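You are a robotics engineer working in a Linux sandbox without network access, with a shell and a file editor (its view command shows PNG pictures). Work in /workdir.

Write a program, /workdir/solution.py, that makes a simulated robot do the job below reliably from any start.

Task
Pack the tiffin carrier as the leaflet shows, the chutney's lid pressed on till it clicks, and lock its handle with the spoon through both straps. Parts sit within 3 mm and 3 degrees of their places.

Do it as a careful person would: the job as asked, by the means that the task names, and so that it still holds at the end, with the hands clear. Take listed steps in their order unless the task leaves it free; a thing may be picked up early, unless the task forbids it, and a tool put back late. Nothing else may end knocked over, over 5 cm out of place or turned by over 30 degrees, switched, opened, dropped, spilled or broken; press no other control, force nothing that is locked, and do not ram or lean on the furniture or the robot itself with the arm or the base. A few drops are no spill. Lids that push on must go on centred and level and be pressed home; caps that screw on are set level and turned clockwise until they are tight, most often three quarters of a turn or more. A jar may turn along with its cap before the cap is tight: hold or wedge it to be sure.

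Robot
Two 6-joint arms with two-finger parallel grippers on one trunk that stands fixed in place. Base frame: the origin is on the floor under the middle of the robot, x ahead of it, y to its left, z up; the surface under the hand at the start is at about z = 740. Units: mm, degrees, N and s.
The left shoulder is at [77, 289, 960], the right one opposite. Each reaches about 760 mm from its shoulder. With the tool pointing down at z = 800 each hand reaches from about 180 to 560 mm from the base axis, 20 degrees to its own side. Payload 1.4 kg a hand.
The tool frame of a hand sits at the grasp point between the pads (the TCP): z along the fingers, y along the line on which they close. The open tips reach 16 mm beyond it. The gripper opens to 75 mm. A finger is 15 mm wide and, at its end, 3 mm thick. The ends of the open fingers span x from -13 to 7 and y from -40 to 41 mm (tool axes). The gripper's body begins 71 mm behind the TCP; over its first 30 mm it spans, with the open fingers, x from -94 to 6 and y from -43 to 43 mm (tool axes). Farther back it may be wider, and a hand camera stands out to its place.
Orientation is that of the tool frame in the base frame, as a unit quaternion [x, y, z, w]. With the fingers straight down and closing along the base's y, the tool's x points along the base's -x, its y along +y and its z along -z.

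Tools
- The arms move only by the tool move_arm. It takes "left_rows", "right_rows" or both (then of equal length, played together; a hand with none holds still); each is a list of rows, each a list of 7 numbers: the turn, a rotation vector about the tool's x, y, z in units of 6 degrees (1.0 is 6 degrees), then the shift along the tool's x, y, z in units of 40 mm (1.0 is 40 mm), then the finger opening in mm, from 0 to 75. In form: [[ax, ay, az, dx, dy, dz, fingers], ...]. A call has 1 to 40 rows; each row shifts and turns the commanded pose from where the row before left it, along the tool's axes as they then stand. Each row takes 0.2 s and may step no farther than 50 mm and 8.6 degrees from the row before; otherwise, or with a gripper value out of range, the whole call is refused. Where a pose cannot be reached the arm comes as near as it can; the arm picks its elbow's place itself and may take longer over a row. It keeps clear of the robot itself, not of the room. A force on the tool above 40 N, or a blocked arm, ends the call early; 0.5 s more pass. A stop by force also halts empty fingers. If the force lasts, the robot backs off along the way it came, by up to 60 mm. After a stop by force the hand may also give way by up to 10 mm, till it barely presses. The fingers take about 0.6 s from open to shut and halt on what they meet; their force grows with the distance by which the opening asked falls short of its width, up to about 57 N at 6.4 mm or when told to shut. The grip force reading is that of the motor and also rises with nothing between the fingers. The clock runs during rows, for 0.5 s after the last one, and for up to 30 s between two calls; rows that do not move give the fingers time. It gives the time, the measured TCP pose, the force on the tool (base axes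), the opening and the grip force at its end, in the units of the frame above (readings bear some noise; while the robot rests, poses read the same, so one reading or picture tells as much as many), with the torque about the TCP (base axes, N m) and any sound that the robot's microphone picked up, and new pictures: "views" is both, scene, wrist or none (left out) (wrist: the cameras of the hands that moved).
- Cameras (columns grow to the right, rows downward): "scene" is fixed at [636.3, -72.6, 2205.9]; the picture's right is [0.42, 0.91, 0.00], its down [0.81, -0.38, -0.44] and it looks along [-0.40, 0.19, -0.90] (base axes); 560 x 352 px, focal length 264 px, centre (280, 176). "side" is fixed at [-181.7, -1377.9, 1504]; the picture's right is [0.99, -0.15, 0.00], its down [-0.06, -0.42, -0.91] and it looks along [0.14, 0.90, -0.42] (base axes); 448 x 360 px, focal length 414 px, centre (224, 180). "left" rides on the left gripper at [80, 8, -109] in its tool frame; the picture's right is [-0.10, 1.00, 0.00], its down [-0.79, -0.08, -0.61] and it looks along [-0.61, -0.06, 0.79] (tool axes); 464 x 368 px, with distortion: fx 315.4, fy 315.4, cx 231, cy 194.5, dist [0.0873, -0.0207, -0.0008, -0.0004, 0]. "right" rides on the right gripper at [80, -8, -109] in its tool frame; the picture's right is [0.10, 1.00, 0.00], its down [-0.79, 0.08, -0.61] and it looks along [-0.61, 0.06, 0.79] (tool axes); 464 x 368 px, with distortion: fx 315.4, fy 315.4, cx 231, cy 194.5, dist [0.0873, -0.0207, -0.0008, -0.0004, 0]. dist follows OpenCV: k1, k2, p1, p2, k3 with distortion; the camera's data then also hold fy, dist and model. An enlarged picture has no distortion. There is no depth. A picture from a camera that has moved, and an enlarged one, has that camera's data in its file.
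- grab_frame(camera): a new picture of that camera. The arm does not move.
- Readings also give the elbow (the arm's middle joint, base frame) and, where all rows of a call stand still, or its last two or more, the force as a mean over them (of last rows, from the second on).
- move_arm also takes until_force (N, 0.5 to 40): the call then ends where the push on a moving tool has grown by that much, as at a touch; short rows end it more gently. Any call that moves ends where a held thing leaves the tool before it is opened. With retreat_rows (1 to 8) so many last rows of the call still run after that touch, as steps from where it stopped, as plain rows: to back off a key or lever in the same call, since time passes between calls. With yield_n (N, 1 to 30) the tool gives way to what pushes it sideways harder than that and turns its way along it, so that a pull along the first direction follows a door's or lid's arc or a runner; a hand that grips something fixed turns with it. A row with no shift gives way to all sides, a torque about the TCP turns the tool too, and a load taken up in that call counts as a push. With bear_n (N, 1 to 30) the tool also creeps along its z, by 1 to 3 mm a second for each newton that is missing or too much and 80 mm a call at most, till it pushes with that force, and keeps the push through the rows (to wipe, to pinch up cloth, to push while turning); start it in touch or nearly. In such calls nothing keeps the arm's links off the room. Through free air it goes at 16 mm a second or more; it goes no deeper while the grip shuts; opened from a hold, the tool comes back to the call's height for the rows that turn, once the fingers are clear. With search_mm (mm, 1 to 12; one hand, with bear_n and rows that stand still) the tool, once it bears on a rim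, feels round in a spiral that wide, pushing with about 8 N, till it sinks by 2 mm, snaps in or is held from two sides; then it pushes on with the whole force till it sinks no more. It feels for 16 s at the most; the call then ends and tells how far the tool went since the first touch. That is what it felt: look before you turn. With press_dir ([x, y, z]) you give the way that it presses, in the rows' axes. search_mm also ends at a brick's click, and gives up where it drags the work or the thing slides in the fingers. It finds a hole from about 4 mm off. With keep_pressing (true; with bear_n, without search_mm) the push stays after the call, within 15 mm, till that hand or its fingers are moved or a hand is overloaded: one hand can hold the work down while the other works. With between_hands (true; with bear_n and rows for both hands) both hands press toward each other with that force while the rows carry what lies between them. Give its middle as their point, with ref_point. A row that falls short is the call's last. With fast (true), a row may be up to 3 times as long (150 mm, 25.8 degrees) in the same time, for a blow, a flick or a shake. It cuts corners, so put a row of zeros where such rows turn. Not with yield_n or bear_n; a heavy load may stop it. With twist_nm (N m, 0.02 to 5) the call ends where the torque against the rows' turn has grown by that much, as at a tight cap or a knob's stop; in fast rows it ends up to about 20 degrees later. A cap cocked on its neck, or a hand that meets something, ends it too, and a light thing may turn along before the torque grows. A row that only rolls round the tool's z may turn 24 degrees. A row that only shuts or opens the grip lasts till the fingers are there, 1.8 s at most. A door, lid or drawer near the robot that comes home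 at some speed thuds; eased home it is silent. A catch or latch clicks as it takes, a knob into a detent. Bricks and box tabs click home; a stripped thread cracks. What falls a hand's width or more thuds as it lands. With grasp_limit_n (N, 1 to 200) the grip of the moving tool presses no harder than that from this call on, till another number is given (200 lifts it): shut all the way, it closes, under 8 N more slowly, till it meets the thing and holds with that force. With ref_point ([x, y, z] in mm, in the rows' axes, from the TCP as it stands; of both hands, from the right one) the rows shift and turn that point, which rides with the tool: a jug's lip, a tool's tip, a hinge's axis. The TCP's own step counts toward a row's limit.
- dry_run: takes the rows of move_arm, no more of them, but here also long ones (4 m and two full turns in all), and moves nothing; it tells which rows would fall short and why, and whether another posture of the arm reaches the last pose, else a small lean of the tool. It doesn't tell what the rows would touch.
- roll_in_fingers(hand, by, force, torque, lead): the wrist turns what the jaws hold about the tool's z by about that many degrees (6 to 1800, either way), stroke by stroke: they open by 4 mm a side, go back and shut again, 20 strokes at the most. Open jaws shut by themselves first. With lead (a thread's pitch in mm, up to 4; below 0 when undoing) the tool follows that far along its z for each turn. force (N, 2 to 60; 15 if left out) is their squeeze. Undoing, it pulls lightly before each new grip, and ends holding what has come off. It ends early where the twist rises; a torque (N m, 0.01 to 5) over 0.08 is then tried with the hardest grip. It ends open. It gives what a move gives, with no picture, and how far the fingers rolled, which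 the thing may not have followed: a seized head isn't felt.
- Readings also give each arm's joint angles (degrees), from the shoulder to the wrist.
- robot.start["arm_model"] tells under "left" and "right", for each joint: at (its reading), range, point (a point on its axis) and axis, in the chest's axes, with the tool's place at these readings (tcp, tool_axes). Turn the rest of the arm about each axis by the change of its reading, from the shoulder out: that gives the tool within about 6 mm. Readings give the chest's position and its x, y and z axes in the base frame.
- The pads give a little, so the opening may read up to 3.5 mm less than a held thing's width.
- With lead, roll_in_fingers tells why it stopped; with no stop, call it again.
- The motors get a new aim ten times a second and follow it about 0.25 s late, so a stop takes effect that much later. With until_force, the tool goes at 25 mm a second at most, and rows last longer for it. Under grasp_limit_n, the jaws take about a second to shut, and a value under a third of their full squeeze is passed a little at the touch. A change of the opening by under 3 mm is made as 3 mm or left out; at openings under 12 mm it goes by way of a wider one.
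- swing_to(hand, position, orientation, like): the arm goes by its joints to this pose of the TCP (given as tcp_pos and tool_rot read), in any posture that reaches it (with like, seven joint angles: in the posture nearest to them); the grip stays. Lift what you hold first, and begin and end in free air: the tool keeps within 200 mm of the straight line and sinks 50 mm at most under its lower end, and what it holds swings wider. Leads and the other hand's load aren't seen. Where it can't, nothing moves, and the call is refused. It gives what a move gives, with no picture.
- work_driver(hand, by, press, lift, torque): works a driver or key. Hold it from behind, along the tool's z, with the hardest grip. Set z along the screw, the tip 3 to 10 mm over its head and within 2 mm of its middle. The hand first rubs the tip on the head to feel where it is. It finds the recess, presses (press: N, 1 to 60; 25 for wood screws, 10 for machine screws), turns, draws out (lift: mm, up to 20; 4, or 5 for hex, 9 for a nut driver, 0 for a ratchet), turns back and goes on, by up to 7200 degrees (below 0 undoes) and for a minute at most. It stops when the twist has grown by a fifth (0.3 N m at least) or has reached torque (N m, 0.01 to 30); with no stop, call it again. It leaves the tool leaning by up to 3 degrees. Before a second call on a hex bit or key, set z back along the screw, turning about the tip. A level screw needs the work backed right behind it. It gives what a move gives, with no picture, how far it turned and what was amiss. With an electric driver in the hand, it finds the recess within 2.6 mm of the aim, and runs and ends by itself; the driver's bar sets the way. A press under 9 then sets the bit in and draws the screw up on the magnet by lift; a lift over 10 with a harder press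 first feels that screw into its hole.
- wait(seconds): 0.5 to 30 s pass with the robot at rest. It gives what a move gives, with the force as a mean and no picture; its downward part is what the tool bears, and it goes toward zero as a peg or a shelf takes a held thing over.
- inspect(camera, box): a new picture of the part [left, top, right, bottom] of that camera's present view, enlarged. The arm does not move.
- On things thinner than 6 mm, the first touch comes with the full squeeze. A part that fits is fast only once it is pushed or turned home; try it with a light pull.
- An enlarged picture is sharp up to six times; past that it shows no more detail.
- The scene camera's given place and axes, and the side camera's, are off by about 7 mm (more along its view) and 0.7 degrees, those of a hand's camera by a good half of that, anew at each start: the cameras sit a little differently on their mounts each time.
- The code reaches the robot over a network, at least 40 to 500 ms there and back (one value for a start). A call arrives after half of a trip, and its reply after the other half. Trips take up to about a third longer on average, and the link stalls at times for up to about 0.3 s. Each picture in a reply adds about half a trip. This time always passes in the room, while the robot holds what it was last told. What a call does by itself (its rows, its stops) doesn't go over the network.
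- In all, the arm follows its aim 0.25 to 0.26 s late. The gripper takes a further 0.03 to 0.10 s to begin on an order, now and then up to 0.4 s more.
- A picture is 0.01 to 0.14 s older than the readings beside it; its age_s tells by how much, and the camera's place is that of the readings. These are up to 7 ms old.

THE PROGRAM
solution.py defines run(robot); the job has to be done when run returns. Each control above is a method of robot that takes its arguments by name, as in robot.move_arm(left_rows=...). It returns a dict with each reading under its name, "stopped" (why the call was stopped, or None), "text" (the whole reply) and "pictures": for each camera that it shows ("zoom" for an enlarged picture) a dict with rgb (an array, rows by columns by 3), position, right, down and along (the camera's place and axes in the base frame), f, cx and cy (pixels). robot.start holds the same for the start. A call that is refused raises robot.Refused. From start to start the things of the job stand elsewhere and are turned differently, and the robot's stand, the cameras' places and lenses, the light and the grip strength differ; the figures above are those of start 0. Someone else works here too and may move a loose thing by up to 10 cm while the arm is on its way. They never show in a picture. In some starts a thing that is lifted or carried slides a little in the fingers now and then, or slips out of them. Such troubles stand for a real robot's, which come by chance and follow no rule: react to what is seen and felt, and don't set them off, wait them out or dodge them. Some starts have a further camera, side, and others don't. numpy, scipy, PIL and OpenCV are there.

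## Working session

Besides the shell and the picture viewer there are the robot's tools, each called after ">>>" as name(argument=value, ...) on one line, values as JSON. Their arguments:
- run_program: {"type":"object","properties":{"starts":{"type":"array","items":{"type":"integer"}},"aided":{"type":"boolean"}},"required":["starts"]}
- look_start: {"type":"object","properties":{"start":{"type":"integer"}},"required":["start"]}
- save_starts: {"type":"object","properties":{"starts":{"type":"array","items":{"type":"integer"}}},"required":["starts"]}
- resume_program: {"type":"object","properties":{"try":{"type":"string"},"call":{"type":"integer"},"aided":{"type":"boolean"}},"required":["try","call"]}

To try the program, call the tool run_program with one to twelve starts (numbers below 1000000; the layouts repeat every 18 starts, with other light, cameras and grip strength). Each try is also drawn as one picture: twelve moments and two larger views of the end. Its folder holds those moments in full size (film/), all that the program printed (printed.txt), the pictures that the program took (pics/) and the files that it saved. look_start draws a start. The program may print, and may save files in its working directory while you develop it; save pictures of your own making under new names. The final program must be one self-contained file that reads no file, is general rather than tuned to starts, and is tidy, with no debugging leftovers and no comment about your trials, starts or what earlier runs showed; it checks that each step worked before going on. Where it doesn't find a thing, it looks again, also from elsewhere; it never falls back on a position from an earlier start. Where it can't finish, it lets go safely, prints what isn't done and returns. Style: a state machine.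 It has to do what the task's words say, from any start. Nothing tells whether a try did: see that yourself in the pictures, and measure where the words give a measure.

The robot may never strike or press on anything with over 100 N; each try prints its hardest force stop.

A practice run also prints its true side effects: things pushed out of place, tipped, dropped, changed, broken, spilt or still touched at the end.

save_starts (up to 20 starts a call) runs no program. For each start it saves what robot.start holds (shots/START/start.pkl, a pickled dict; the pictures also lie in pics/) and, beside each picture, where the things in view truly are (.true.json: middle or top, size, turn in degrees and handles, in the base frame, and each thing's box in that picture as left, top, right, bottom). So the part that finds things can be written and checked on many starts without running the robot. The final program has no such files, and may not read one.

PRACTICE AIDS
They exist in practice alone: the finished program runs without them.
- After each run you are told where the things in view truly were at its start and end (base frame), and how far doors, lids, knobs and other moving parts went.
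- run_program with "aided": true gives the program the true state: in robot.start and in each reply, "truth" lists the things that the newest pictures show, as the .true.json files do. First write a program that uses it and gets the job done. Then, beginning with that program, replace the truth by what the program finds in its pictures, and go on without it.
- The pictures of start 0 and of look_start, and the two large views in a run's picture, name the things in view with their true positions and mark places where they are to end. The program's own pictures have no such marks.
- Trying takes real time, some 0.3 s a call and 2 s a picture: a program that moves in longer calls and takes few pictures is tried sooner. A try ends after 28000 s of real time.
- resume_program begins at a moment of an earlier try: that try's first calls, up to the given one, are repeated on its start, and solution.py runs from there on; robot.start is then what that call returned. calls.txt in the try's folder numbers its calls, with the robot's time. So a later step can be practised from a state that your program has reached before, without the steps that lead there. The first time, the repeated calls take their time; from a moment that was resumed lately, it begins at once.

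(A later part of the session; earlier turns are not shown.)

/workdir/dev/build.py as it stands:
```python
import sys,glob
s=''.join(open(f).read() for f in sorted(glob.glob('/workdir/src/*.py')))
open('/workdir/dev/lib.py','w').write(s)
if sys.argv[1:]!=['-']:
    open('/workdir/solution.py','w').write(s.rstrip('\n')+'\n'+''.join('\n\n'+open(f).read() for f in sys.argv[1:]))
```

```bash
cd /workdir && ls && wc -l src/*.py && ls runs | tail -20 && cat dev/b.sh && cat dev/t40.py
```

```text
__pycache__
dev
pics
runs
shots
solution.py
src
start0
   123 src/a_geometry.py
   131 src/b_shapes.py
    83 src/bb_parts.py
   314 src/c_arm.py
    87 src/d_view.py
   109 src/e_fit.py
   137 src/f_calibrate.py
   166 src/g_find.py
   278 src/h_room.py
   245 src/i_plan.py
   105 src/j_hands.py
   531 src/k_packer.py
  2309 total
047_start57
047_start58
047_start60
047_start61
047_start63
047_start64
047_start65
047_start66
047_start67
047_start68
047_start69
047_start70
048_start63
049_start63
050_start0
050_start1
050_start2
050_start4
050_start5
050_start9
#!/bin/bash
cd /workdir; [ -n "$1" ] && echo "$1" > dev/cfg.json; python3 dev/build.py dev/util.py dev/e9.py dev/wrap.py && python3 -m py_compile solution.py
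from dv import *
import re
for r in sys.argv[1:]:
    tr=open(rundir(r)+'/trace.txt').read().split('\n');last=None
    for l in tr:
        if '-- choose' in l: last=int(l.split()[0])
        if re.search(r'MOVE \d+ (paddu|idli|laddu)',l):
            p,_=load_state(rundir(r)+'/state%04d_choose.pkl'%last)
            for a in p.arms: a.q=PARKED.copy()
            p.number=int(l.split()[3]);sh=LEAFLET[p.number].shape
            loose=[t for t in p.room.things if t.shape is sh and t not in p.parts()]
            if not loose: continue
            t0=time.time();m,d=p.planner.plan(loose,p.target(),True)
            tip=lambda m:(sh.middle-transform(m.grasp,16*EZ))[2]
            print(r[-2:],' '.join(l.split()[3:]),'->',m and (m.arm.side[0],hpr(m.to_thing[-1]),hpr(m.to_place[-1]),'m%.1f deep %.1f gap %.1f'%(m.merit,tip(m),p.room.clearance(m.to_place[-1][None],m.grip.release,m.thing)[0])),'' if d else 'RELAY','%.0fs'%(time.time()-t0),flush=True)
```

```bash
cd /workdir && cat src/k_packer.py
```

```text
# ----------------------------------------------------------------------------------------------
# The job
# ----------------------------------------------------------------------------------------------

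class Step(NamedTuple):
    """A part's place on the last part of some shape, with x along the spoon toward its bowl."""
    shape: Shape
    base: Shape
    offset: tuple


LEAFLET = [
    Step(TIN, FRAME, (0, 0, 3)),
    *(Step(PADDU, TIN, (x, y, 5)) for y in (-22.6, 22.6) for x in (-22.9, 22.9)),
    Step(TIN, TIN, (0, 0, 42)),
    *(Step(IDLI, TIN, (x, y, 5)) for x, y in ((-25.7, -14.8), (25.7, -14.8), (0, 29.7))),
    Step(TIN, TIN, (0, 0, 42)),
    Step(CUP, TIN, (0, 18, 5)),
    *(Step(LADDU, TIN, (x, -24, 5)) for x in (-24, 24)),
    Step(CAP, CUP, (0, 0, 19.5)),
    Step(LID, TIN, (0, 0, 42)),
    Step(HANDLE, FRAME, (0, 0, 146)),
    Step(SPOON, FRAME, (0, 0, 150)),
]
CUP_STEP, CAP_STEP = ([step.shape for step in LEAFLET].index(shape) for shape in (CUP, CAP))
KIT = {FRAME: 1, TIN: 3, LID: 1, HANDLE: 1, REST: 1, SPOON: 1, CUP: 1, CAP: 1, PADDU: 4, LADDU: 2, IDLI: 3}
MOST_SETBACKS = 8     # at one step
MOST_PLACINGS = 5     # of a part that lies only a little off its place
MOST_MISS = 2.4       # by which a part is left off its place where the hand has hardly room
HOVER = 8.0           # height over its place at which a part is lined up
SPOON_TIP = np.array([-90, 0, 1.5])


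class Packer:
    """The state machine. Each state is a method that returns the next one."""

    def __init__(self, robot):
        self.robot, self.arms = robot, [Arm(robot, side) for side in ("left", "right")]
        self.room = Room(self.arms)
        self.planner = Planner(self.room)
        self.packed, self.misses, self.missing, self.survey_views = {}, {}, [], []
        self.number, self.move, self.direct, self.goal, self.way = 0, None, True, None, None
        self.setbacks, self.placings, self.relays = Counter(), Counter(), Counter()
        self.clicked, self.unchecked = False, None

    # The carrier

    def base(self, number):
        earlier = [self.room.frame] + [self.packed[n] for n in sorted(self.packed) if n < number]
        return [thing for thing in earlier if thing.shape is LEAFLET[number].base][-1]

    def place(self, number):
        """A part's place; halfway between where its base and the frame would have it."""
        frame, base = self.room.frame.pose, self.base(number)
        middle = base.pose[:3, 3] + (frame - base.pose)[:3, 3] * [0.5, 0.5, 0]
        if base.shape is CUP:
            middle = (self.place(CUP_STEP) if self.clicked else base.pose)[:3, 3]
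        return pose(frame[:3, :3], middle) @ shift(*LEAFLET[number].offset)

    def target(self):
        return self.place(self.number)

    def miss(self, number, part):
        """How far a part is off its place. What matters most for one that nests is that it is all the way down."""
        x, y, z = (part.pose - self.place(number))[:3, 3]
        off = (0.75 * x, 0.75 * y, 1.3 * z) if part.shape in (TIN, LID) else (x, y, max(abs(z) - 1.5, 0))
        return max(length(np.array(off)), 1.2 * tilt_of(part.pose))

    def slides(self, shape):
        """Whether nothing guides a part into its place. The lid, once pressed on, moves with its cup."""
        return shape in CONTENTS and (shape is not CAP or self.clicked)

    def parts(self):
        return [self.room.frame, *self.packed.values()]

    def top(self):
        """The uppermost of frame, tins and lid."""
        return max((part for part in self.parts() if part.shape in (FRAME, TIN, LID)), key=lambda part: part.pose[2, 3])

    def shift_carrier(self, change):
        for thing in [thing for thing in self.room.things if self.room.on_carrier(thing.pose)]:
            thing.pose = change @ thing.pose

    def carrier_shift(self, view, turned_by):
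        """How far from where it is thought to be a view shows the carrier."""
        part = self.top() if LEAFLET[self.number].shape in CONTENTS or view.arm.held else self.room.frame
        seen = Thing(part.shape, part.pose)
        try:
            refit(self.room, seen, [view], [2.5, 2.5, 1, 0, 0, turned_by * (part.shape is FRAME)], original=part)
        except Lost:
            raise Lost(self.room.frame) from None
        return shift(*(seen.pose - part.pose)[:3, 3])

    def align(self, views, turned_by):
        """Corrects where views were taken from, so that they agree about the carrier."""
        for view in views:
            back = inverse(self.carrier_shift(view, turned_by))
            view.pose, view.hand = back @ view.pose, back @ view.hand

    def measure_carrier(self, views):
        """Takes the carrier to stand where the first view shows it."""
        change = self.carrier_shift(views[0], turned_by=1.5)
        self.shift_carrier(change)
        self.align(views[1:], turned_by=1.5)
        if len(views) > 1 and LEAFLET[self.number].shape not in CONTENTS or length(change[:2, 3]) > 5:
            refit(self.room, self.room.frame, views, [0.7, 0.7, 0, 0, 0, 1.5])

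    def landmarks(self):
        """The points of the carrier that matter for the present step."""
        shape, top = LEAFLET[self.number].shape, self.top()
        rim = transform(top.pose, 60 * around(24) + top.shape.rings[-1][3] * EZ)
        straps = transform(self.room.frame.pose, grid([-63.5, 63.5], [-11, 11], np.linspace(150, FRAME.top, 6)))
        return np.vstack([rim, straps]) if shape not in CONTENTS else rim

    # States

    def run(self):
        state = self.survey
        while state:
            state = self.step(state)

    def step(self, state):
        try:
            return state()
        except (Setback, self.robot.Refused) as setback:
            print("Setback:", setback)
            self.setbacks[self.number] += 1
            if isinstance(setback, Lost):
                self.forget(setback.thing)
            if state in (self.fetch, self.nudge):
                self.planner.failed.append(self.move.to_thing[-1])
            if state == self.lower or state == self.bring and not self.direct:
                self.planner.failed.append(self.way[-1])
            return self.recover if self.setbacks[self.number] < 2 * MOST_SETBACKS else self.give_up

    def survey(self):
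        """Calibrates the arms and finds everything on the table."""
        room, views = self.room, self.survey_views
        views += room.tour(with_leaflet=True)
        calibration = Calibration(self.arms, views)
        calibration.solve()
        for arm in self.arms:
            arm.table_colour = table_colour([view for view in views if view.arm is arm])
        things, leaflet = [], find_leaflet(calibration.points, room.rng)
        for shape, count in KIT.items():
            near = things[0].pose[:3, 3] if things and shape is not TIN else None
            things += find(shape, views, [leaflet, *things], count, near=near)
            if not things:
                raise Setback("the frame is not to be seen")
        level = levelling(things)
        for arm in self.arms:
            arm.levelling = level
        room.fixtures[1] = leaflet
        room.add([Thing(t.shape, upright(transform(level, t.pose[:3, 3]), heading_of(t.pose[:3, 0]))) for t in things])
        room.frame, room.floor, room.bare = room.things[0], TABLE_Z, bare_spots(views, room.things)
        self.missing = [(shape, None) for shape, count in KIT.items() if shape is not REST
                        for _ in range(count - sum(thing.shape is shape for thing in things))]
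        views.clear()
        return self.orient

    def orient(self):
        """Settles from which of its two like sides the carrier is to take the spoon."""
        def ease_of(at):
            place, spoon = at @ shift(*LEAFLET[-1].offset), Thing(SPOON, at)
            back = self.room.way_off(SPOON, place)
            return max(self.planner.placings(arm, [spoon], GRIPS[SPOON], place, back)[0].max() for arm in self.arms) - 1.5 * at[1, 0]

        self.room.frame.pose = max(turned(FRAME, self.room.frame.pose, 180), key=ease_of)
        return self.choose

    def choose(self):
        """Plans the move for the first step that is not done; of like food, the nearest place comes first."""
        room, waiting = self.room, [n for n in range(len(LEAFLET)) if n not in self.packed]
        if self.missing or self.unchecked:
            return self.search if self.missing else self.check
        room.park()
        if CAP_STEP in self.packed and not self.clicked:
            return self.press
        if not waiting:
            return self.report
        shape = LEAFLET[waiting[0]].shape
        alike = itertools.takewhile(lambda n: LEAFLET[n].shape is shape, waiting)
        self.number = min(alike, key=lambda n: self.place(n)[0, 3])
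        place, loose = self.target(), [thing for thing in room.things if thing.shape is shape and thing not in self.parts()]
        nearest = min(loose, key=lambda thing: length((thing.pose - place)[:3, 3]))
        self.misses[self.number] = self.miss(self.number, nearest)
        again, close = room.on_carrier(nearest.pose), self.misses[self.number] < 9
        if self.placings[self.number] > 2 * MOST_PLACINGS:
            return self.give_up
        nudging = again and self.slides(shape) and self.planner.nudging(nearest)
        if again and self.slides(shape) and self.misses[self.number] < min(MOST_MISS, 1.2 - (nudging.merit if nudging else NO_WAY) / 10):
            self.packed[self.number] = nearest
            return self.choose
        if not (close and nudging):
            self.move, self.direct = self.planner.plan([nearest] if again else loose, place, not again and self.relays[self.number] < 2)
        if nudging and (close or not self.move):
            self.move, self.direct = nudging, True
            return self.nudge
        if not self.move and close:
            self.packed[self.number] = nearest
            return self.choose
        if not self.move:
            raise Lost(nearest)
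        self.way = self.move.to_place
        self.goal = place if self.direct else self.way[-1] @ inverse(self.move.grasp)
        return self.fetch

    def fetch(self):
        """Picks the thing up and looks how it lies in the hand."""
        room, arm = self.room, self.move.arm
        seize(room, self.move)
        if not room.on_carrier(arm.held.pose):
            arm.glide(shift(z=15) @ arm.pose, step=5)
        leave(arm)
        look_in_hand(room, arm, scales=(0.5, 1, 3))
        return self.sight if self.direct else self.bring

    def nudge(self):
        """Shifts a part toward its place, as far as the hand has room, without taking it out of its tin."""
        arm, thing = self.move.arm, self.move.thing
        x, y, _ = (self.target() - thing.pose)[:3, 3]
        self.placings[self.number] += 1
        seize(self.room, self.move)
        point, count = arm.grasp[:3, 3], int(np.hypot(x, y) / 5) + 1
        steps = np.linspace([x / count, y / count, 2], [x, y, 2], count)
        goals = pose(at=thing.pose[:3, 3] + steps - transform(arm.pose, point)) @ arm.pose
        gaps = self.room.clearance(goals, arm.grip.release)
        goal = goals[np.logical_and.accumulate(gaps >= min(gaps[0] - 0.5, 0))][-1]
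        if count > 1:
            arm.creep(goal, 10, 1, point)
        arm.settle(goal, 0.5, point, loose=EZ)
        return self.release

    def sight(self):
        """Measures the carrier with the hand that is about to put something on it."""
        room, arm, points = self.room, self.move.arm, self.landmarks()
        room.park()
        if arm.held.shape is SPOON:
            view, = room.views_of(points, FROM_ABOVE)
            room.park()
        else:
            room.travel(arm, room.sighting(arm, self.target() @ inverse(self.goal) @ self.way[0], points))
            view = arm.look_at(points)
        self.measure_carrier([view])
        if arm.held.shape is CAP:
            refit(room, self.base(self.number), [view], [1.5, 1.5, 0.3, 0, 0, 0])
        change, self.goal = self.target() @ inverse(self.goal), self.target()
        moved = length(twist_between(self.way[-1], change @ self.way[-1])) > 6
        self.way = self.planner.onward(arm, self.goal) if moved else [change @ tool for tool in self.way]
        return self.bring if self.way else self.put_aside

    def put_aside(self):
        """Finds a bare spot for the held thing."""
        arm, self.direct = self.move.arm, False
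        for self.goal in self.planner.relay_spots(self.room.loads(), arm):
            self.way = self.planner.onward(arm, self.goal)
            if self.way:
                return self.bring
        raise Setback("there is no spot for the %s" % arm.held.shape.name)

    def bring(self):
        """Brings the held thing to where its straight way into its place begins."""
        room, arm = self.room, self.move.arm
        enter(room, arm, self.way[:-1])
        threading = self.direct and arm.held.shape is SPOON
        if threading:
            self.watch()
        else:
            look_in_hand(room, arm, scales=(0.3, 1, 3))
        needed = room.letting_go(arm.held.shape, self.goal, hand_for(arm, self.goal, self.way[-1]))
        if length(twist_between(self.way[-1], needed)) > 6:
            raise Setback("the %s has slid in the fingers" % arm.held.shape.name)
        return self.thread if threading else self.lower

    def watch(self):
        """Measures with the other hand's camera how the held thing lies to the carrier."""
        room, (thing,) = self.room, self.room.loads()
        points = np.vstack([self.landmarks(), thinned(thing.skin, 24)])
        if thing.shape is SPOON:
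            points = transform(thing.pose, grid(np.r_[-120:-60:10, -60:101:40], [-8, 8], [4, 14]))
        views = room.views_of(points, FROM_ABOVE, FROM_ABOVE if thing.shape in CONTENTS else FROM_BESIDE)
        self.measure_load(views, np.repeat([1.5, 0 if thing.shape.soft else 1.5], 3))
        room.park()

    def measure_load(self, views, spread):
        self.align(views, turned_by=0.3 if self.move.thing.shape is SPOON else 1)
        refit_load(self.room, self.move.arm, views, spread)

    def lower(self):
        """Lowers the held thing to its place, lining it up just above. Food goes as far down as there
        is room for the fingers."""
        room, arm = self.room, self.move.arm
        shape, point = arm.held.shape, arm.grasp[:3, 3]

        def hand_at(height):
            return shift(z=height) @ hand_for(arm, self.target() if self.direct else self.goal, self.way[-1])

        rise, fall = (self.way[-2:] - hand_at(0))[:, 2, 3]
        hover, into_tin = HOVER + 6 * (shape is CAP), self.direct and shape in CONTENTS
        if into_tin and shape.soft:
            heights = np.linspace(2, fall, 9)
            gaps = room.clearance(np.array([hand_at(height) for height in heights]), arm.grip.release)
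            hover = heights[np.minimum(gaps, 2.5).argmax()]
        arm.way_back[-1] = hand_at(rise)
        watched = not into_tin or self.placings[self.number] or grazing((self.way[-1] @ arm.mount)[:3, 3], self.way[-1][:3, 3])
        if self.direct and watched:
            self.watch()
        self.placings[self.number] += self.direct
        arm.glide(hand_at(rise - 6))
        arm.settle(hand_at(rise - 6), 0.8, point, loose=EZ)
        if not arm.creep(hand_at(hover), 20, 1.1, point):
            raise Setback("the %s is held up" % shape.name)
        if into_tin and not watched:
            self.measure_carrier([arm.look_at(self.landmarks())])
        arm.settle(hand_at(hover), 0.5, point, tries=10, loose=EZ)
        if not (into_tin and shape.soft):
            arm.creep(hand_at(0 if shape.soft else -1.5), 20, 1, point, tries=1)
        return self.release

    def release(self):
        """Opens the fingers and draws them straight up, away from what they held."""
        arm, (thing,) = self.move.arm, self.room.loads()
        level = (self.target() if self.direct else self.goal)[2, 3]
        thing.pose = upright([*transform(thing.pose, thing.shape.middle * EZ)[:2], level], heading_of(thing.pose[:3, 0]))
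        self.room.things.append(thing)
        arm.held, self.unchecked = None, thing if self.direct else None
        self.relays[self.number] += not self.direct
        rise = 40 if thing.shape is SPOON else (arm.way_back[-1] - arm.pose)[2, 3]
        arm.way_back[0 if thing.shape is SPOON else -1:] = [shift(z=rise) @ arm.pose]
        arm.fingers(arm.grip.release)
        leave(arm)
        arm.fingers(75)
        if thing.shape is SPOON and not self.direct:
            self.forget(thing)
        return self.choose

    def thread(self):
        """Pushes the spoon through the straps' holes. It keeps sagging in the fingers, so the other
        hand watches its tip all the way into each hole."""
        room, arm = self.room, self.move.arm

        def advance(tip_x, height=3.0):
            goal = self.target() @ shift(tip_x - SPOON_TIP[0], 0, height) @ inverse(arm.grasp)
            return arm.creep(goal, 20, 1.0, transform(arm.grasp, SPOON_TIP))

        def line_up(tip_x, points, aligned):
            for _ in range(6):
                advance(tip_x)
                view = room.look(aligned.arm, points)
                view.pose, view.hand = aligned.pose, aligned.hand
                refit_load(room, arm, [view], [0.3, 0.3, 0.3, 0.1, 0.6, 0.1], scales=[1])
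                tip = transform(inverse(self.target()) @ arm.pose @ arm.grasp, SPOON_TIP)
                if np.all(np.abs(tip - [tip_x, 0, SPOON_TIP[2] + 3]) < [2.5, 2, 1.2]):
                    break

        self.placings[self.number] += 1
        for face, stops in ((64.8, (16, 4)), (-62.2, (10, 4))):
            points = transform(self.target(), grid(face + np.arange(-10, 31, 8), [-13, 0, 13], [7]))
            for _ in range(4):
                advance(face + stops[0])
                views = room.views_of(points, FROM_ABOVE, FROM_BESIDE)
                self.measure_load(views, [1, 0.5, 0.5, 0.5, 1.2, 0.5])
                for stop in stops:
                    line_up(face + stop, points, views[-1])
                if advance(face - 6):
                    break
            else:
                raise Setback("the spoon is held up")
            room.park()
        advance(SPOON_TIP[0], 1.5)
        arm.settle(shift(z=1) @ self.target() @ inverse(arm.grasp), 0.7, tries=6)
        return self.release

    def press(self):
        """Presses on the middle of the chutney's lid, harder and harder, until it clicks."""
        room, cap = self.room, self.packed[CAP_STEP]
        way, arm = self.planner.pressing(cap)
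        if not way:
            raise Setback("no hand can press on the chutney's lid")
        planned = cap.pose
        arm.fingers(0, 10)
        enter(room, arm, way[:-1])
        refit(room, cap, [arm.look_at(cap.skin)], [1.5, 1.5, 1, 0, 0, 0])
        touch = cap.pose @ inverse(planned) @ way[-1]
        point = transform(inverse(touch) @ cap.pose, CAP.top * EZ)
        arm.creep(shift(z=6) @ touch, 30, 0.8, point, tries=8)
        arm.glide(touch, step=3)
        rest, self.unchecked = arm.q, self.packed.pop(CAP_STEP)
        for force in range(4, 38, 3):
            arm.bear(rest, point, -force * EZ)
            self.clicked = any(sound in arm.reply["text"] for sound in ("click", "snap"))
            if self.clicked:
                break
        arm.bear(rest, point, 0 * EZ)
        leave(arm)
        arm.fingers(75)
        if not self.clicked:
            raise Setback("the chutney's lid has not clicked")
        return self.check

    def check(self):
        """Looks where the thing has come to lie, and whether those beside it still are in their places."""
        room, thing = self.room, self.unchecked
        parts = {n: t for n, t in self.packed.items() if thing.shape in CONTENTS and t.pose[2, 3] > self.top().pose[2, 3]}
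        parts[self.number] = thing
        tops = [thinned(t.skin[t.shape.skin[:, 2] > 0.7 * t.shape.top], 12) for t in parts.values()]
        views = room.views_of(np.vstack([self.landmarks(), *tops]), FROM_ABOVE, FROM_ABOVE)
        self.measure_carrier(views)
        for part in reversed(parts.values()):
            rise, tilt = (1, 0) if part.shape.soft else (1.5, 1.5)
            seen = refit(room, part, views, [2, 2, rise, tilt, tilt, 0 if part.shape in ROUND else 1.5])
            if part is thing and not seen:
                raise Setback("the %s is hidden" % thing.shape.name)
        self.packed[self.number], self.unchecked = thing, None
        for number, part in parts.items():
            placings, fresh = self.placings[number], part is thing and self.slides(part.shape)
            allowed = 6 if placings >= MOST_PLACINGS else 1.45 + 0.15 * placings if fresh else MOST_MISS
            self.misses[number] = 0 if part.shape is CUP and thing.shape is CAP else self.miss(number, part)
            if self.misses[number] > allowed:
                del self.packed[number]
        return self.choose

    def forget(self, thing):
        """Notes that a thing has to be looked for."""
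        if thing in self.room.things:
            self.missing += [(thing.shape, thing.pose[:3, 3])] * (thing.shape is not REST)
            if thing is not self.room.frame:
                self.room.things.remove(thing)
                self.packed = {number: part for number, part in self.packed.items() if part is not thing}
                self.unchecked = None if thing is self.unchecked else self.unchecked

    def recover(self):
        """Backs the hands out, sees what they still hold, and takes the job up again."""
        for arm in self.arms:
            if arm.held:
                arm.fingers(arm.opening, arm.grip.force)
                if not arm.grip.holds(arm):
                    self.missing.append((arm.held.shape, transform(arm.pose, arm.grasp[:3, 3])))
                    arm.fingers(arm.grip.release)
                    arm.held = None
            leave(arm)
            if not arm.held and arm.opening < 75:
                arm.fingers(75)
        count = self.setbacks[self.number]
        if self.room.loads():
            if self.missing:
                return self.search
            with suppress(Setback):
                self.room.park()
            self.goal = self.target()
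            self.way = self.direct and count % 3 and count < MOST_SETBACKS and self.planner.onward(self.move.arm, self.goal)
            return self.sight if self.way else self.put_aside
        if count >= MOST_SETBACKS:
            return self.give_up
        return self.survey if not self.room.frame else self.choose if count % 3 else self.review

    def review(self):
        """Looks over the whole table for loose things that are no longer where they were."""
        room = self.room
        with room.keeping_above(TIN.top):
            views = room.tour(with_leaflet=False)
        for thing in [thing for thing in room.things if not room.on_carrier(thing.pose)]:
            try:
                refit(room, thing, best_views(views, thing, 6), [2, 2, 1, 0, 0, 0 if thing.shape in ROUND else 1.5])
            except Lost:
                self.forget(thing)
        return self.choose

    def look_around(self, spot, radius, shape):
        """Views of the surroundings of a spot, from well above whatever may stand there, and their area."""
        with self.room.keeping_above(max(shape.top, TIN.top)):
            views = self.room.views_of(np.r_[spot[:2], TABLE_Z + shape.top / 2] + radius * around(16), *[FROM_ABOVE] * 3)
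        return views, spot[:2] + np.array([[-1], [1]]) * (radius + shape.radius + 40)

    def search(self):
        """Looks for a thing around where it last was, then all over the table, then at what resembles it."""
        room, (shape, last), levels = self.room, self.missing[-1], [self.target()[2, 3]]
        if shape is FRAME:
            return self.search_carrier
        known = [room.fixtures[1], *room.things]

        def near(spot):
            views, area = self.look_around(spot, 110, shape)
            return find(shape, views, known, 1, area, None if shape is TIN else room.frame.middle, levels, least=1.05)

        found = last is not None and near(last)
        if not found:
            with room.keeping_above(TIN.top):
                views = room.tour(with_leaflet=False)
            for _, guess in likely_poses(shape, views, known, WHOLE_TABLE, levels)[:5]:
                found = found or near(transform(guess, shape.middle))
        if not found:
            raise Setback("the %s is not to be seen" % shape.name)
        room.add(found)
        self.missing.pop()
        unmoved = last is not None and length(found[0].pose[:3, 3] - last) < 8 and not room.on_carrier(found[0].pose)
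        return self.recover if room.loads() else self.review if unmoved and self.setbacks[self.number] else self.choose

    def search_carrier(self):
        room, top, old = self.room, self.top(), self.room.frame.pose
        views, area = self.look_around(room.frame.middle, 130, FRAME)
        others = [thing for thing in room.things if not room.on_carrier(thing.pose)]
        new = find_carrier((top.pose - old)[2, 3] + top.shape.rings[-1][3], views, others, area)
        if new is None:
            raise Setback("the carrier is not to be seen")
        self.shift_carrier(max(turned(FRAME, new, 180), key=lambda at: at[:3, 0] @ old[:3, 0]) @ inverse(old))
        self.missing.pop()
        return self.recover if room.loads() else self.choose

    def give_up(self):
        """Sets down what a hand still holds, right below where it is."""
        for arm in self.arms:
            if arm.held:
                raised, height = arm.pose, self.room.loads()[0].skin[:, 2].min() - TABLE_Z
                with suppress(Setback, self.robot.Refused):
                    arm.creep(shift(z=-height) @ raised, 10, 3, tries=0)
                with suppress(Setback, self.robot.Refused):
                    arm.fingers(arm.grip.approach)
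                    arm.glide(raised)
                arm.held = None
        return self.report

    def report(self):
        undone = [step.shape.name + (" off its place" if number in self.packed else " not packed")
                  for number, step in enumerate(LEAFLET) if number not in self.packed or self.misses[number] > 3]
        undone += ["chutney lid not pressed on"] * (not self.clicked)
        print("Not done: " + ", ".join(undone) if undone else "The carrier is packed and locked.")


def run(robot):
    Packer(robot).run()
```

```bash
cd /workdir && cat src/c_arm.py src/j_hands.py
```

```text
# ----------------------------------------------------------------------------------------------
# Arms
# ----------------------------------------------------------------------------------------------

JOINTS = [0, 1, 3, 4, 5, 6]                                  # the third reading is no real joint
FRICTION_LAG = np.array([0.24, 0.27, 0.2, 0.27, 0.33, 0.3])  # degrees that a joint trails its aim
LOADED_LAG = np.array([0, 0.05, 0.05, 0.2, 0.4, 0])          # further degrees for each N m on it
GEAR_PLAY = np.array([0.16, 0.03, 0.015, 0.02, 0.05, 0.04])  # degrees that a link trails its motor
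DROOP = np.array([0, 0, 0, 0.09, 0.06, 0.01])                # degrees of play that weight takes up
FLEX = np.array([0, 0.04, 0.055, 0.25, 0.66, 0.48])          # degrees per N m behind the motor
MOST_BASE_ERROR = 8.0                                        # degrees that it amounts to in a joint
STIFFNESS = np.array([1.4, 1.4, 1.4, 0.175, 0.175, 0.175])   # N m per degree of the motors' springs
AIM_JITTER = np.repeat([0.7, 0.12], 3)                       # scatter of the tool's aim in each row
AIM_DOUBT = np.repeat([2.0, 0.35], 3)                        # how well it is known after a stop
LINK_MASSES = (1.47, 0.98, 0.47, 0.4, 0.65)


class Chain:
    """Kinematics of one arm: base swivel, three parallel hinges, wrist swivel and roll."""

    def __init__(self, model, chest):
        self.zero = np.array(model["at"])[JOINTS]
        self.limits = np.array(model["range"])[JOINTS]
        self.points = np.array(model["point"])[JOINTS] + chest
        self.axes = unit(np.array(model["axis"])[JOINTS])
        rot = Rotation.from_matrix(np.transpose(model["tool_axes"])).as_matrix()
        self.tool = pose(rot, np.array(model["tcp"]) + chest)
        square = np.array([0.0, 0, 90, 90, 90, 0])
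        self.tool, self.points, self.axes = self.frames(square)
        self.zero = square

    def frames(self, q):
        """Tool pose, and a point and the axis of each joint."""
        m, points, axes = np.broadcast_to(np.eye(4), q.shape[:-1] + (4, 4)), [], []
        for i, (point, axis) in enumerate(zip(self.points, self.axes)):
            points.append(transform(m, point))
            axes.append(m[..., :3, :3] @ axis)
            rot = turn(axis, q[..., i] - self.zero[i])
            m = m @ pose(rot, point - rot @ point)
        return m @ self.tool, np.stack(points, -2), np.stack(axes, -2)

    def forward(self, q):
        return self.frames(q)[0]

    def jacobian(self, q, point):
        """Shift of a point on the hand, and the hand's turn, per degree of each joint."""
        _, points, axes = self.frames(q)
        return np.swapaxes(np.concatenate([np.radians(np.cross(axes, point - points)), axes], -1), -1, -2)

    def backward(self, tool):
        """Joint angles with the elbow up; nan where the arm is too short."""
        base, shoulder, elbow, hinge, swivel, roll = self.points
        centre = np.array([roll[0], roll[1], swivel[2]])
        wrist = transform(tool, transform(inverse(self.tool), centre))
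        azimuth = heading_of(wrist - base)
        rot = turn(EZ, -azimuth) @ tool[..., :3, :3] @ self.tool[:3, :3].T
        lean = np.arctan2(rot[..., 0, 2], rot[..., 2, 2])
        side = -np.degrees(np.arcsin(np.clip(rot[..., 1, 2], -1, 1)))
        spin = np.degrees(np.arctan2(rot[..., 1, 0], rot[..., 1, 1]))
        drop = hinge[2] - centre[2]
        out = length((wrist - base)[..., :2]) + drop * np.sin(lean) - (shoulder[0] - base[0])
        up = wrist[..., 2] + drop * np.cos(lean) - shoulder[2]
        upper, fore, span = length(elbow - shoulder), length(hinge - elbow), np.hypot(out, up)
        with np.errstate(invalid="ignore"):
            lift = np.arctan2(out, up) - np.arccos((upper**2 + span**2 - fore**2) / (2 * upper * span))
            bend = np.arccos((span**2 - upper**2 - fore**2) / (2 * upper * fore))
        bend = bend - np.arctan2(*(hinge - elbow)[[0, 2]])
        angles = [azimuth * np.sign(self.axes[0, 2]), np.degrees(lift), np.degrees(bend),
                  np.degrees(lean - lift - bend), side * np.sign(self.axes[4, 0]),
                  spin * np.sign(self.axes[5, 2])]
        return self.zero + np.stack(angles, -1)

    def weight_torques(self, q):
        tool, points, axes = self.frames(q)
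        middles = (points[..., 1:3, :] + points[..., 2:4, :]) / 2
        hand = transform(tool, [-35, 0, -100])
        centres = [middles[..., 0, :], middles[..., 1, :], points[..., 4, :], points[..., 5, :], hand]
        torques = np.zeros(q.shape)
        for link, (mass, centre) in enumerate(zip(LINK_MASSES, centres), 2):
            lever = np.cross(axes, centre[..., None, :] - points)[..., 2] / 1000
            torques[..., :link] -= 9.81 * mass * lever[..., :link]
        return torques


class Arm:
    """One arm. Its poses are true ones: the calibration is applied to the motors' readings."""

    def __init__(self, robot, side):
        self.robot, self.side = robot, side
        self.sign = 1 if side == "left" else -1
        model = robot.start["arm_model"][side]
        self.chain = Chain(model, np.round(robot.start["chest position"]))
        self.q = np.array(model["at"])[JOINTS]
        self.read_mount = inverse(self.chain.forward(self.q)) @ camera_pose(robot.start["pictures"][side])
        self.mount = self.read_mount.copy()
        self.offsets, self.base_error, self.flex = np.zeros(6), np.zeros(6), FLEX.copy()
        self.play, self.levelling = np.zeros(6), np.eye(4)
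        self.aim, self.lag, self.load = self.q.copy(), FRICTION_LAG.copy(), 0.0
        self.doubt = np.diag(np.r_[AIM_DOUBT, np.full(6, 0.06), 0] ** 2)
        self.opening, self.way_back, self.trail = 75.0, [], []
        self.twin, self.held, self.grip, self.grasp = None, None, None, None
        self.read(robot.start)
        self.first_view = View(self, robot.start["pictures"][side])

    # Readings

    def read(self, reply):
        """Takes in a reply; the rounded joint angles are sharpened with the tool's pose."""
        q = np.array(reply[self.side + "_joint angles"])[JOINTS]
        rot = Rotation.from_quat(reply[self.side + "_tool_rot"]).as_matrix()
        tool = pose(rot, reply[self.side + "_tcp_pos"])
        weights = np.array([0.3, 0.3, 0.3, 0.6, 0.6, 0.6])
        jac = self.chain.jacobian(q, tool[:3, 3]) * weights[:, None]
        miss = twist_between(self.chain.forward(q), tool) * weights
        q = q + np.linalg.solve(jac.T @ jac + np.eye(6), jac.T @ miss)
        self.play = np.clip(self.play - (q - self.q), -GEAR_PLAY, GEAR_PLAY)
        self.q = q
        self.width, self.reply = reply[self.side + "_gripper_width"], reply

    def link_angles(self, q, play=0.0):
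        """The true angles behind the motors' readings."""
        torques = self.chain.weight_torques(q)
        base = np.linalg.solve(self.chain.jacobian(q, self.chain.points[0]), self.base_error)
        base /= np.maximum(1, np.abs(base).max(-1, keepdims=True) / MOST_BASE_ERROR)
        return q + self.offsets + base + self.flex * torques + DROOP * np.tanh(torques / 0.02) + play

    def pose_at(self, q, play=0.0):
        return self.levelling @ self.chain.forward(self.link_angles(q, play))

    @property
    def pose(self):
        return self.pose_at(self.q, self.play)

    def margin(self, q):
        """Degrees left to the nearest end of a motor's or a link's range, or to a nearly straight elbow."""
        angles, (low, high) = np.array([q, self.link_angles(q)]), self.chain.limits.T
        room = np.minimum(angles - low, high - angles).min((0, -1))
        return np.nan_to_num(np.minimum(room, (q[..., 2] - 32) / 2), nan=-99)

    def joints_for(self, tool, rounds=5):
        links = self.chain.backward(inverse(self.levelling) @ tool)
        q = links - self.offsets
        for _ in range(rounds):
            q = q + links - self.link_angles(q)
        return q

    # Motion

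    def send(self, aims, **options):
        """Plays joint aims as rows of move_arm."""
        tools = self.chain.forward(np.vstack([self.aim, aims]))
        steps = inverse(tools[:-1]) @ tools[1:]
        rows = np.c_[to_rotvec(steps[:, :3, :3]) / 6, steps[:, :3, 3] / 40,
                     np.full(len(steps), self.opening)]
        for first in range(0, len(rows), 40):
            chunk = {self.side + "_rows": rows[first:first + 40].tolist()}
            leaning = "leant on" in self.reply["text"]
            self.read(self.robot.move_arm(**chunk, **options))
            self.twin.read(self.reply)
            self.aim = aims[first:first + 40][-1].copy()
            if self.reply["stopped"] or "out of reach" in self.reply["text"]:
                for arm in (self, self.twin):
                    arm.aim = arm.q.copy()
                    arm.doubt[:6, :6] += np.diag(AIM_DOUBT**2)
                raise Setback("the %s arm was stopped: %s" % (self.side, self.reply["stopped"] or "out of reach"))
            if "leant on" in self.reply["text"] and not leaning:
                raise Setback("the %s arm touches something" % self.side)
            if self.held and not self.grip.holds(self):
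                raise Setback("the %s has slipped out of the fingers" % self.held.shape.name)

    def sag(self, q):
        """Degrees by which each joint gives way for a newton of load."""
        return np.degrees(self.chain.jacobian(q, self.chain.forward(q)[:3, 3])[2]) / 1000 / STIFFNESS

    def jitter(self):
        """Covariance of where the joints come to rest after a move."""
        by_aim = np.linalg.inv(self.chain.jacobian(self.q, self.chain.forward(self.q)[:3, 3])) * AIM_JITTER
        return by_aim @ by_aim.T + 0.08**2 * np.eye(6)

    def follow(self, path):
        """Moves through joint angles, aiming ahead of each moving joint by its friction lag."""
        start = self.q
        moves = np.diff(np.vstack([start, path]), axis=0)
        ways = np.sign(moves) * (np.abs(moves).sum(0) > 0.03)
        lags = self.lag + LOADED_LAG * np.abs(self.chain.weight_torques(path))
        aims = np.clip(path + ways * lags + self.load * self.sag(path[-1]), *(self.chain.limits + [1, -1]).T)
        aims = in_rows(self.chain, np.vstack([self.aim, aims]))
        self.send(np.vstack([aims, aims[-1] + 0.003, aims[-1]]))
        self.learn(ways[-1], lags[-1], self.q - start)
        self.play = np.where(np.abs(moves[-1]) > 2 * GEAR_PLAY, -GEAR_PLAY * ways[-1], self.play)

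    def learn(self, ways, lags, moved):
        """Kalman update, from the joints that were to move, of the commanded pose (which the robot
        does not tell), of the friction lags and of the load."""
        used, sag, jitter = np.flatnonzero(ways), self.sag(self.q), self.jitter()
        by_aim = np.linalg.inv(self.chain.jacobian(self.q, np.array([400, 0, 800])))
        effect = np.c_[by_aim, np.diag(ways), sag]
        self.doubt += np.diag(np.r_[AIM_DOUBT / 35, np.full(6, 0.002), 0] ** 2)
        spread = effect @ self.doubt @ effect.T + jitter
        usual = np.sqrt(np.diag(spread))
        surprise = self.aim - self.q - self.load * sag - ways * (lags - 0.5 * usual * (np.abs(moved) < 0.04))
        if not self.way_back and length((surprise / usual)[used]) > 6:
            self.aim = self.aim - surprise
            self.doubt[:6, :6] += np.diag(AIM_DOUBT**2)
            return
        gain = self.doubt @ effect[used].T @ np.linalg.inv(spread[np.ix_(used, used)])
        change = gain @ np.clip(surprise, -2 * usual, 2 * usual)[used]
        self.doubt -= gain @ effect[used] @ self.doubt
        self.aim, self.lag, self.load = self.aim - by_aim @ change[:6], self.lag + change[6:12], self.load + change[12]

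    def correction(self, miss, point, weights):
        """The joint step against a miss that moves only those joints which are worth their jitter."""
        links, jitter = self.link_angles(self.q), self.jitter()
        gearing = (self.link_angles(self.q + np.eye(6)) - links).T
        jac = weights @ self.chain.jacobian(links, transform(self.pose, point)) @ gearing
        best, step = np.inf, np.zeros(6)
        for used in grid(*[(0, 1)] * 6)[1:]:
            part = jac * used
            trial = np.linalg.solve(part.T @ part + 1e-3 * np.eye(6), part.T @ miss)
            cost = np.sum((miss - part @ trial) ** 2) + 0.5 * np.trace(part @ jitter @ part.T)
            if cost < best:
                best, step = cost, trial
        return step + np.where(step != 0, self.play + GEAR_PLAY * np.sign(step), 0)

    def settle(self, goal, within, point=(0, 0, 0), tries=14, loose=np.zeros(3)):
        """Brings a point of the hand to its goal by small corrections. A miss in the loose direction counts less."""
        ref, weights = pose(at=point), np.diag([1, 1, 1, 1.2, 1.2, 1.2])
        weights[:3, :3] -= 0.6 * np.outer(loose, loose)
        for attempt in range(tries):
            miss = weights @ twist_between(self.pose @ ref, goal @ ref)
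            if max(length(miss[:3]), 0.7 * length(miss[3:])) < within * (1 + 0.04 * attempt):
                break
            self.follow((self.q + self.correction(miss, point, weights))[None])

    def glide(self, goal, step=15.0):
        """Moves the hand along a straight line."""
        start = self.pose
        twist = twist_between(start, goal)
        count = int(max(length(twist[:3]) / step, length(twist[3:]) / 4)) + 1
        path = self.joints_for(nudged(start, np.linspace(0, 1, count + 1)[1:, None] * twist))
        if self.margin(path).min() < -4:
            raise Setback("the %s arm cannot reach there" % self.side)
        travel = path[-1] - self.q - self.play
        still = np.abs(path - self.q - self.play).max(0) < 0.12
        self.follow(np.where(still, self.q, path + GEAR_PLAY * np.sign(travel)))

    def creep(self, goal, stride, within, point=(0, 0, 0), tries=3):
        """Moves a point of the hand along a straight line, bringing it back into line after each
        stride. False if something bars the way."""
        travel = (goal - self.pose)[:3, 3]
        way = travel / max(length(travel), 8)
        for share in np.linspace(1, 0, int(length(travel) / stride) + 2)[1:]:
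            stop = shift(*-share * travel) @ goal
            self.glide(stop, step=5)
            reached = self.pose
            self.settle(stop, within, point, tries, way)
            if min(transform(stop - [reached, self.pose], point) @ way) > 4:
                return False
        return True

    def swing(self, *postures, step=5.0):
        """Moves along straight lines in joint space."""
        self.follow(joint_path([self.q, *postures], step)[1:])

    def bear(self, rest, point, force):
        """From joint angles at which a point of the hand touches something, winds up the joints'
        springs so that the point pushes with a force."""
        jac = self.chain.jacobian(self.link_angles(rest), transform(self.pose_at(rest), point))
        aim = rest + np.degrees(jac[:3]).T @ force / 1000 / STIFFNESS
        self.send(in_rows(self.chain, np.linspace(self.aim, aim, 6)[[0, 1, 2, 3, 4, 5, 5, 5]]))

    def fingers(self, opening, force=200):
        """Moves the fingers, with the joints' springs let down so that friction holds the arm still."""
        self.opening = float(np.clip(opening, 0, 75))
        for _ in range(3):
            rest = self.q + self.load / 2 * self.sag(self.q)
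            with suppress(Setback):
                self.send(in_rows(self.chain, np.array([self.aim] + 5 * [rest])), grasp_limit_n=force)
                break
        self.load = self.doubt[12] = self.doubt[:, 12] = 0.0
        self.doubt[12, 12] = 1.0

    # Camera

    def look(self):
        return View(self, self.robot.grab_frame(camera=self.side)["pictures"][self.side])

    def look_at(self, points):
        """An enlarged picture of some points, with at most four pixels to the millimetre."""
        first, size = self.first_view, np.array(self.first_view.rgb.shape[1::-1])
        local = transform(inverse(self.pose @ self.mount), points)
        pixels = np.clip(first.project(transform(first.pose, local)), 0, size)
        share = max(((np.ptp(pixels, axis=0) + 44) / size).max(), first.focal / (4 * length(local).mean()))
        half = size * np.clip(share, 0.18, 1) / 2
        middle = np.clip((pixels.min(0) + pixels.max(0)) / 2, half, size - half)
        box = np.rint([*(middle - half), *(middle + half)]).astype(int).tolist()
        return View(self, self.robot.inspect(camera=self.side, box=box)["pictures"]["zoom"])


def joint_path(postures, step):
    parts = [np.asarray(postures[0], float)[None]]
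    for a, b in itertools.pairwise(np.asarray(postures, float)):
        parts.append(np.linspace(a, b, int(np.abs(b - a).max() / step) + 2)[1:])
    return np.vstack(parts)


def in_rows(chain, aims):
    """Subdivides joint aims so that no step is too long for a row. The first aim is left out."""
    tools = chain.forward(aims)
    steps = inverse(tools[:-1]) @ tools[1:]
    counts = np.maximum(length(steps[:, :3, 3]) / 42, length(to_rotvec(steps[:, :3, :3])) / 7.5)
    return np.vstack([np.linspace(a, b, int(n) + 2)[1:] for a, b, n in zip(aims, aims[1:], counts)])


# ----------------------------------------------------------------------------------------------
# Taking things up and putting them down, by the sight of the hand that does it
# ----------------------------------------------------------------------------------------------

class Lost(Setback):
    """A thing is not where it was."""

    def __init__(self, thing):
        super().__init__("the %s is not where it was" % thing.shape.name)
        self.thing = thing


def grazing(eye, point):
    """Whether an eye is too low over a point to tell how far away it is."""
    return unit(eye - point)[2] < 0.56


def refit(room, thing, views, spread, axes=None, original=None, scales=(1, 3)):
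    """Measures a thing's pose anew, close to where it is thought to be and then in a wider range. False if it
    is hidden. Food may lie askew, but only its middle counts."""
    shape, others, fits = thing.shape, [other for other in room.things + room.loads() if other not in (thing, original)], []
    for scale in scales:
        askew = np.repeat([0, 8 * (shape.soft and scale > 1)], 3)
        fits.append(Fit(shape, thing.pose, views, scale * np.array(spread) + askew, others, axes))
        if fits[0].seen < 0.11:
            return False
        if fits[-1].support > 0.85:
            break
    fit = fits[np.argmax([fit.support * (fit.seen >= 0.11) - 0.05 * scale for fit, scale in zip(fits, scales)])]
    if fit.support < 0.55:
        raise Lost(thing)
    fitted = shift(*transform(fit.pose, shape.middle) - thing.middle) @ thing.pose if shape.soft else fit.pose
    eye = views[0].pose[:3, 3]
    unsure = unit(eye - thing.middle) * (len(views) == 1 and not spread[3] and grazing(eye, thing.middle))
    thing.pose = shift(*unsure * (unsure @ (thing.pose - fitted)[:3, 3])) @ fitted
    return True


def enter(room, arm, way):
    """Brings the hand through free air to the first of some poses and then along the others."""
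    room.travel(arm, arm.joints_for(way[0]))
    arm.way_back = way[:1]
    for tool in way[1:]:
        arm.glide(tool)
        arm.way_back.append(tool)


def leave(arm):
    """Takes the hand back into free air by the way it came."""
    if arm.way_back:
        arm.creep(arm.way_back.pop(), 30, 2.5, tries=1)
    while arm.way_back:
        arm.glide(arm.way_back.pop(), step=10)


def seize(room, move):
    """Closes a hand on a thing, looking at it twice on the way."""
    arm, thing, grip = move.arm, move.thing, move.grip
    *way, tool = move.to_thing
    arm.fingers(move.opening)
    enter(room, arm, way)
    planned, back = thing.pose, unit((way[-1] - tool)[:3, 3])
    for distance in (30, 0):
        refit(room, thing, [arm.look_at(thing.skin)], [2.5, 2.5, 0.7, 0, 0, 0 if thing.shape in ROUND else 1.5])
        change = thing.pose @ inverse(planned)
        if length((change @ tool - tool)[:3, 3]) > 7:
            raise Setback("the %s has moved" % thing.shape.name)
        arm.way_back[-1], goal = change @ way[-1], change @ tool
        if not arm.creep(shift(*distance * back) @ goal, 16 + distance, 1.0, tries=4):
            raise Lost(thing)
    arm.settle(goal, 1.1, tries=5)
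    if thing.shape.soft:
        arm.fingers(min(move.opening, grip.width + 3.5))
    arm.fingers(grip.hold, grip.force)
    if not grip.holds(arm):
        arm.fingers(move.opening)
        raise Lost(thing)
    arm.held, arm.grip = thing, grip
    arm.grasp = shift(*(inverse(arm.pose) @ goal)[:3, 3] * [1, 0, 1]) @ inverse(move.grasp)
    room.things.remove(thing)


def refit_load(room, arm, views, spread, scales=(1, 3)):
    """Measures how the held thing lies between the pads, along which it may slide and turn."""
    shape = arm.held.shape
    squeezed = [[middle, (radii[0], arm.width / 2 + 0.4, radii[2])] for middle, radii in shape.balls]
    thing = Thing(Shape(shape.name, balls=squeezed, soft=True) if shape.soft else shape, arm.pose @ arm.grasp)
    refit(room, thing, views, spread, arm.pose, arm.held, scales)
    arm.grasp = inverse(arm.pose) @ thing.pose


def look_in_hand(room, arm, scales):
    view = arm.look_at(transform(arm.pose @ arm.grasp, arm.held.shape.skin))
    refit_load(room, arm, [view], arm.grip.slack, scales)


def hand_for(arm, place, planned):
    """The hand's pose that puts the held thing at a place, turned as planned as far as it may be."""
    shape, as_planned = arm.held.shape, planned @ arm.grasp
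    if shape.soft:
        return shift(*transform(place, shape.middle) - transform(as_planned, shape.middle)) @ planned
    alike = turned_like(place, as_planned)
    if shape not in ROUND:
        alike = place @ upright(np.zeros(3), 180.0 * (place[:3, 0] @ as_planned[:3, 0] < 0))
    return alike @ inverse(arm.grasp)
```

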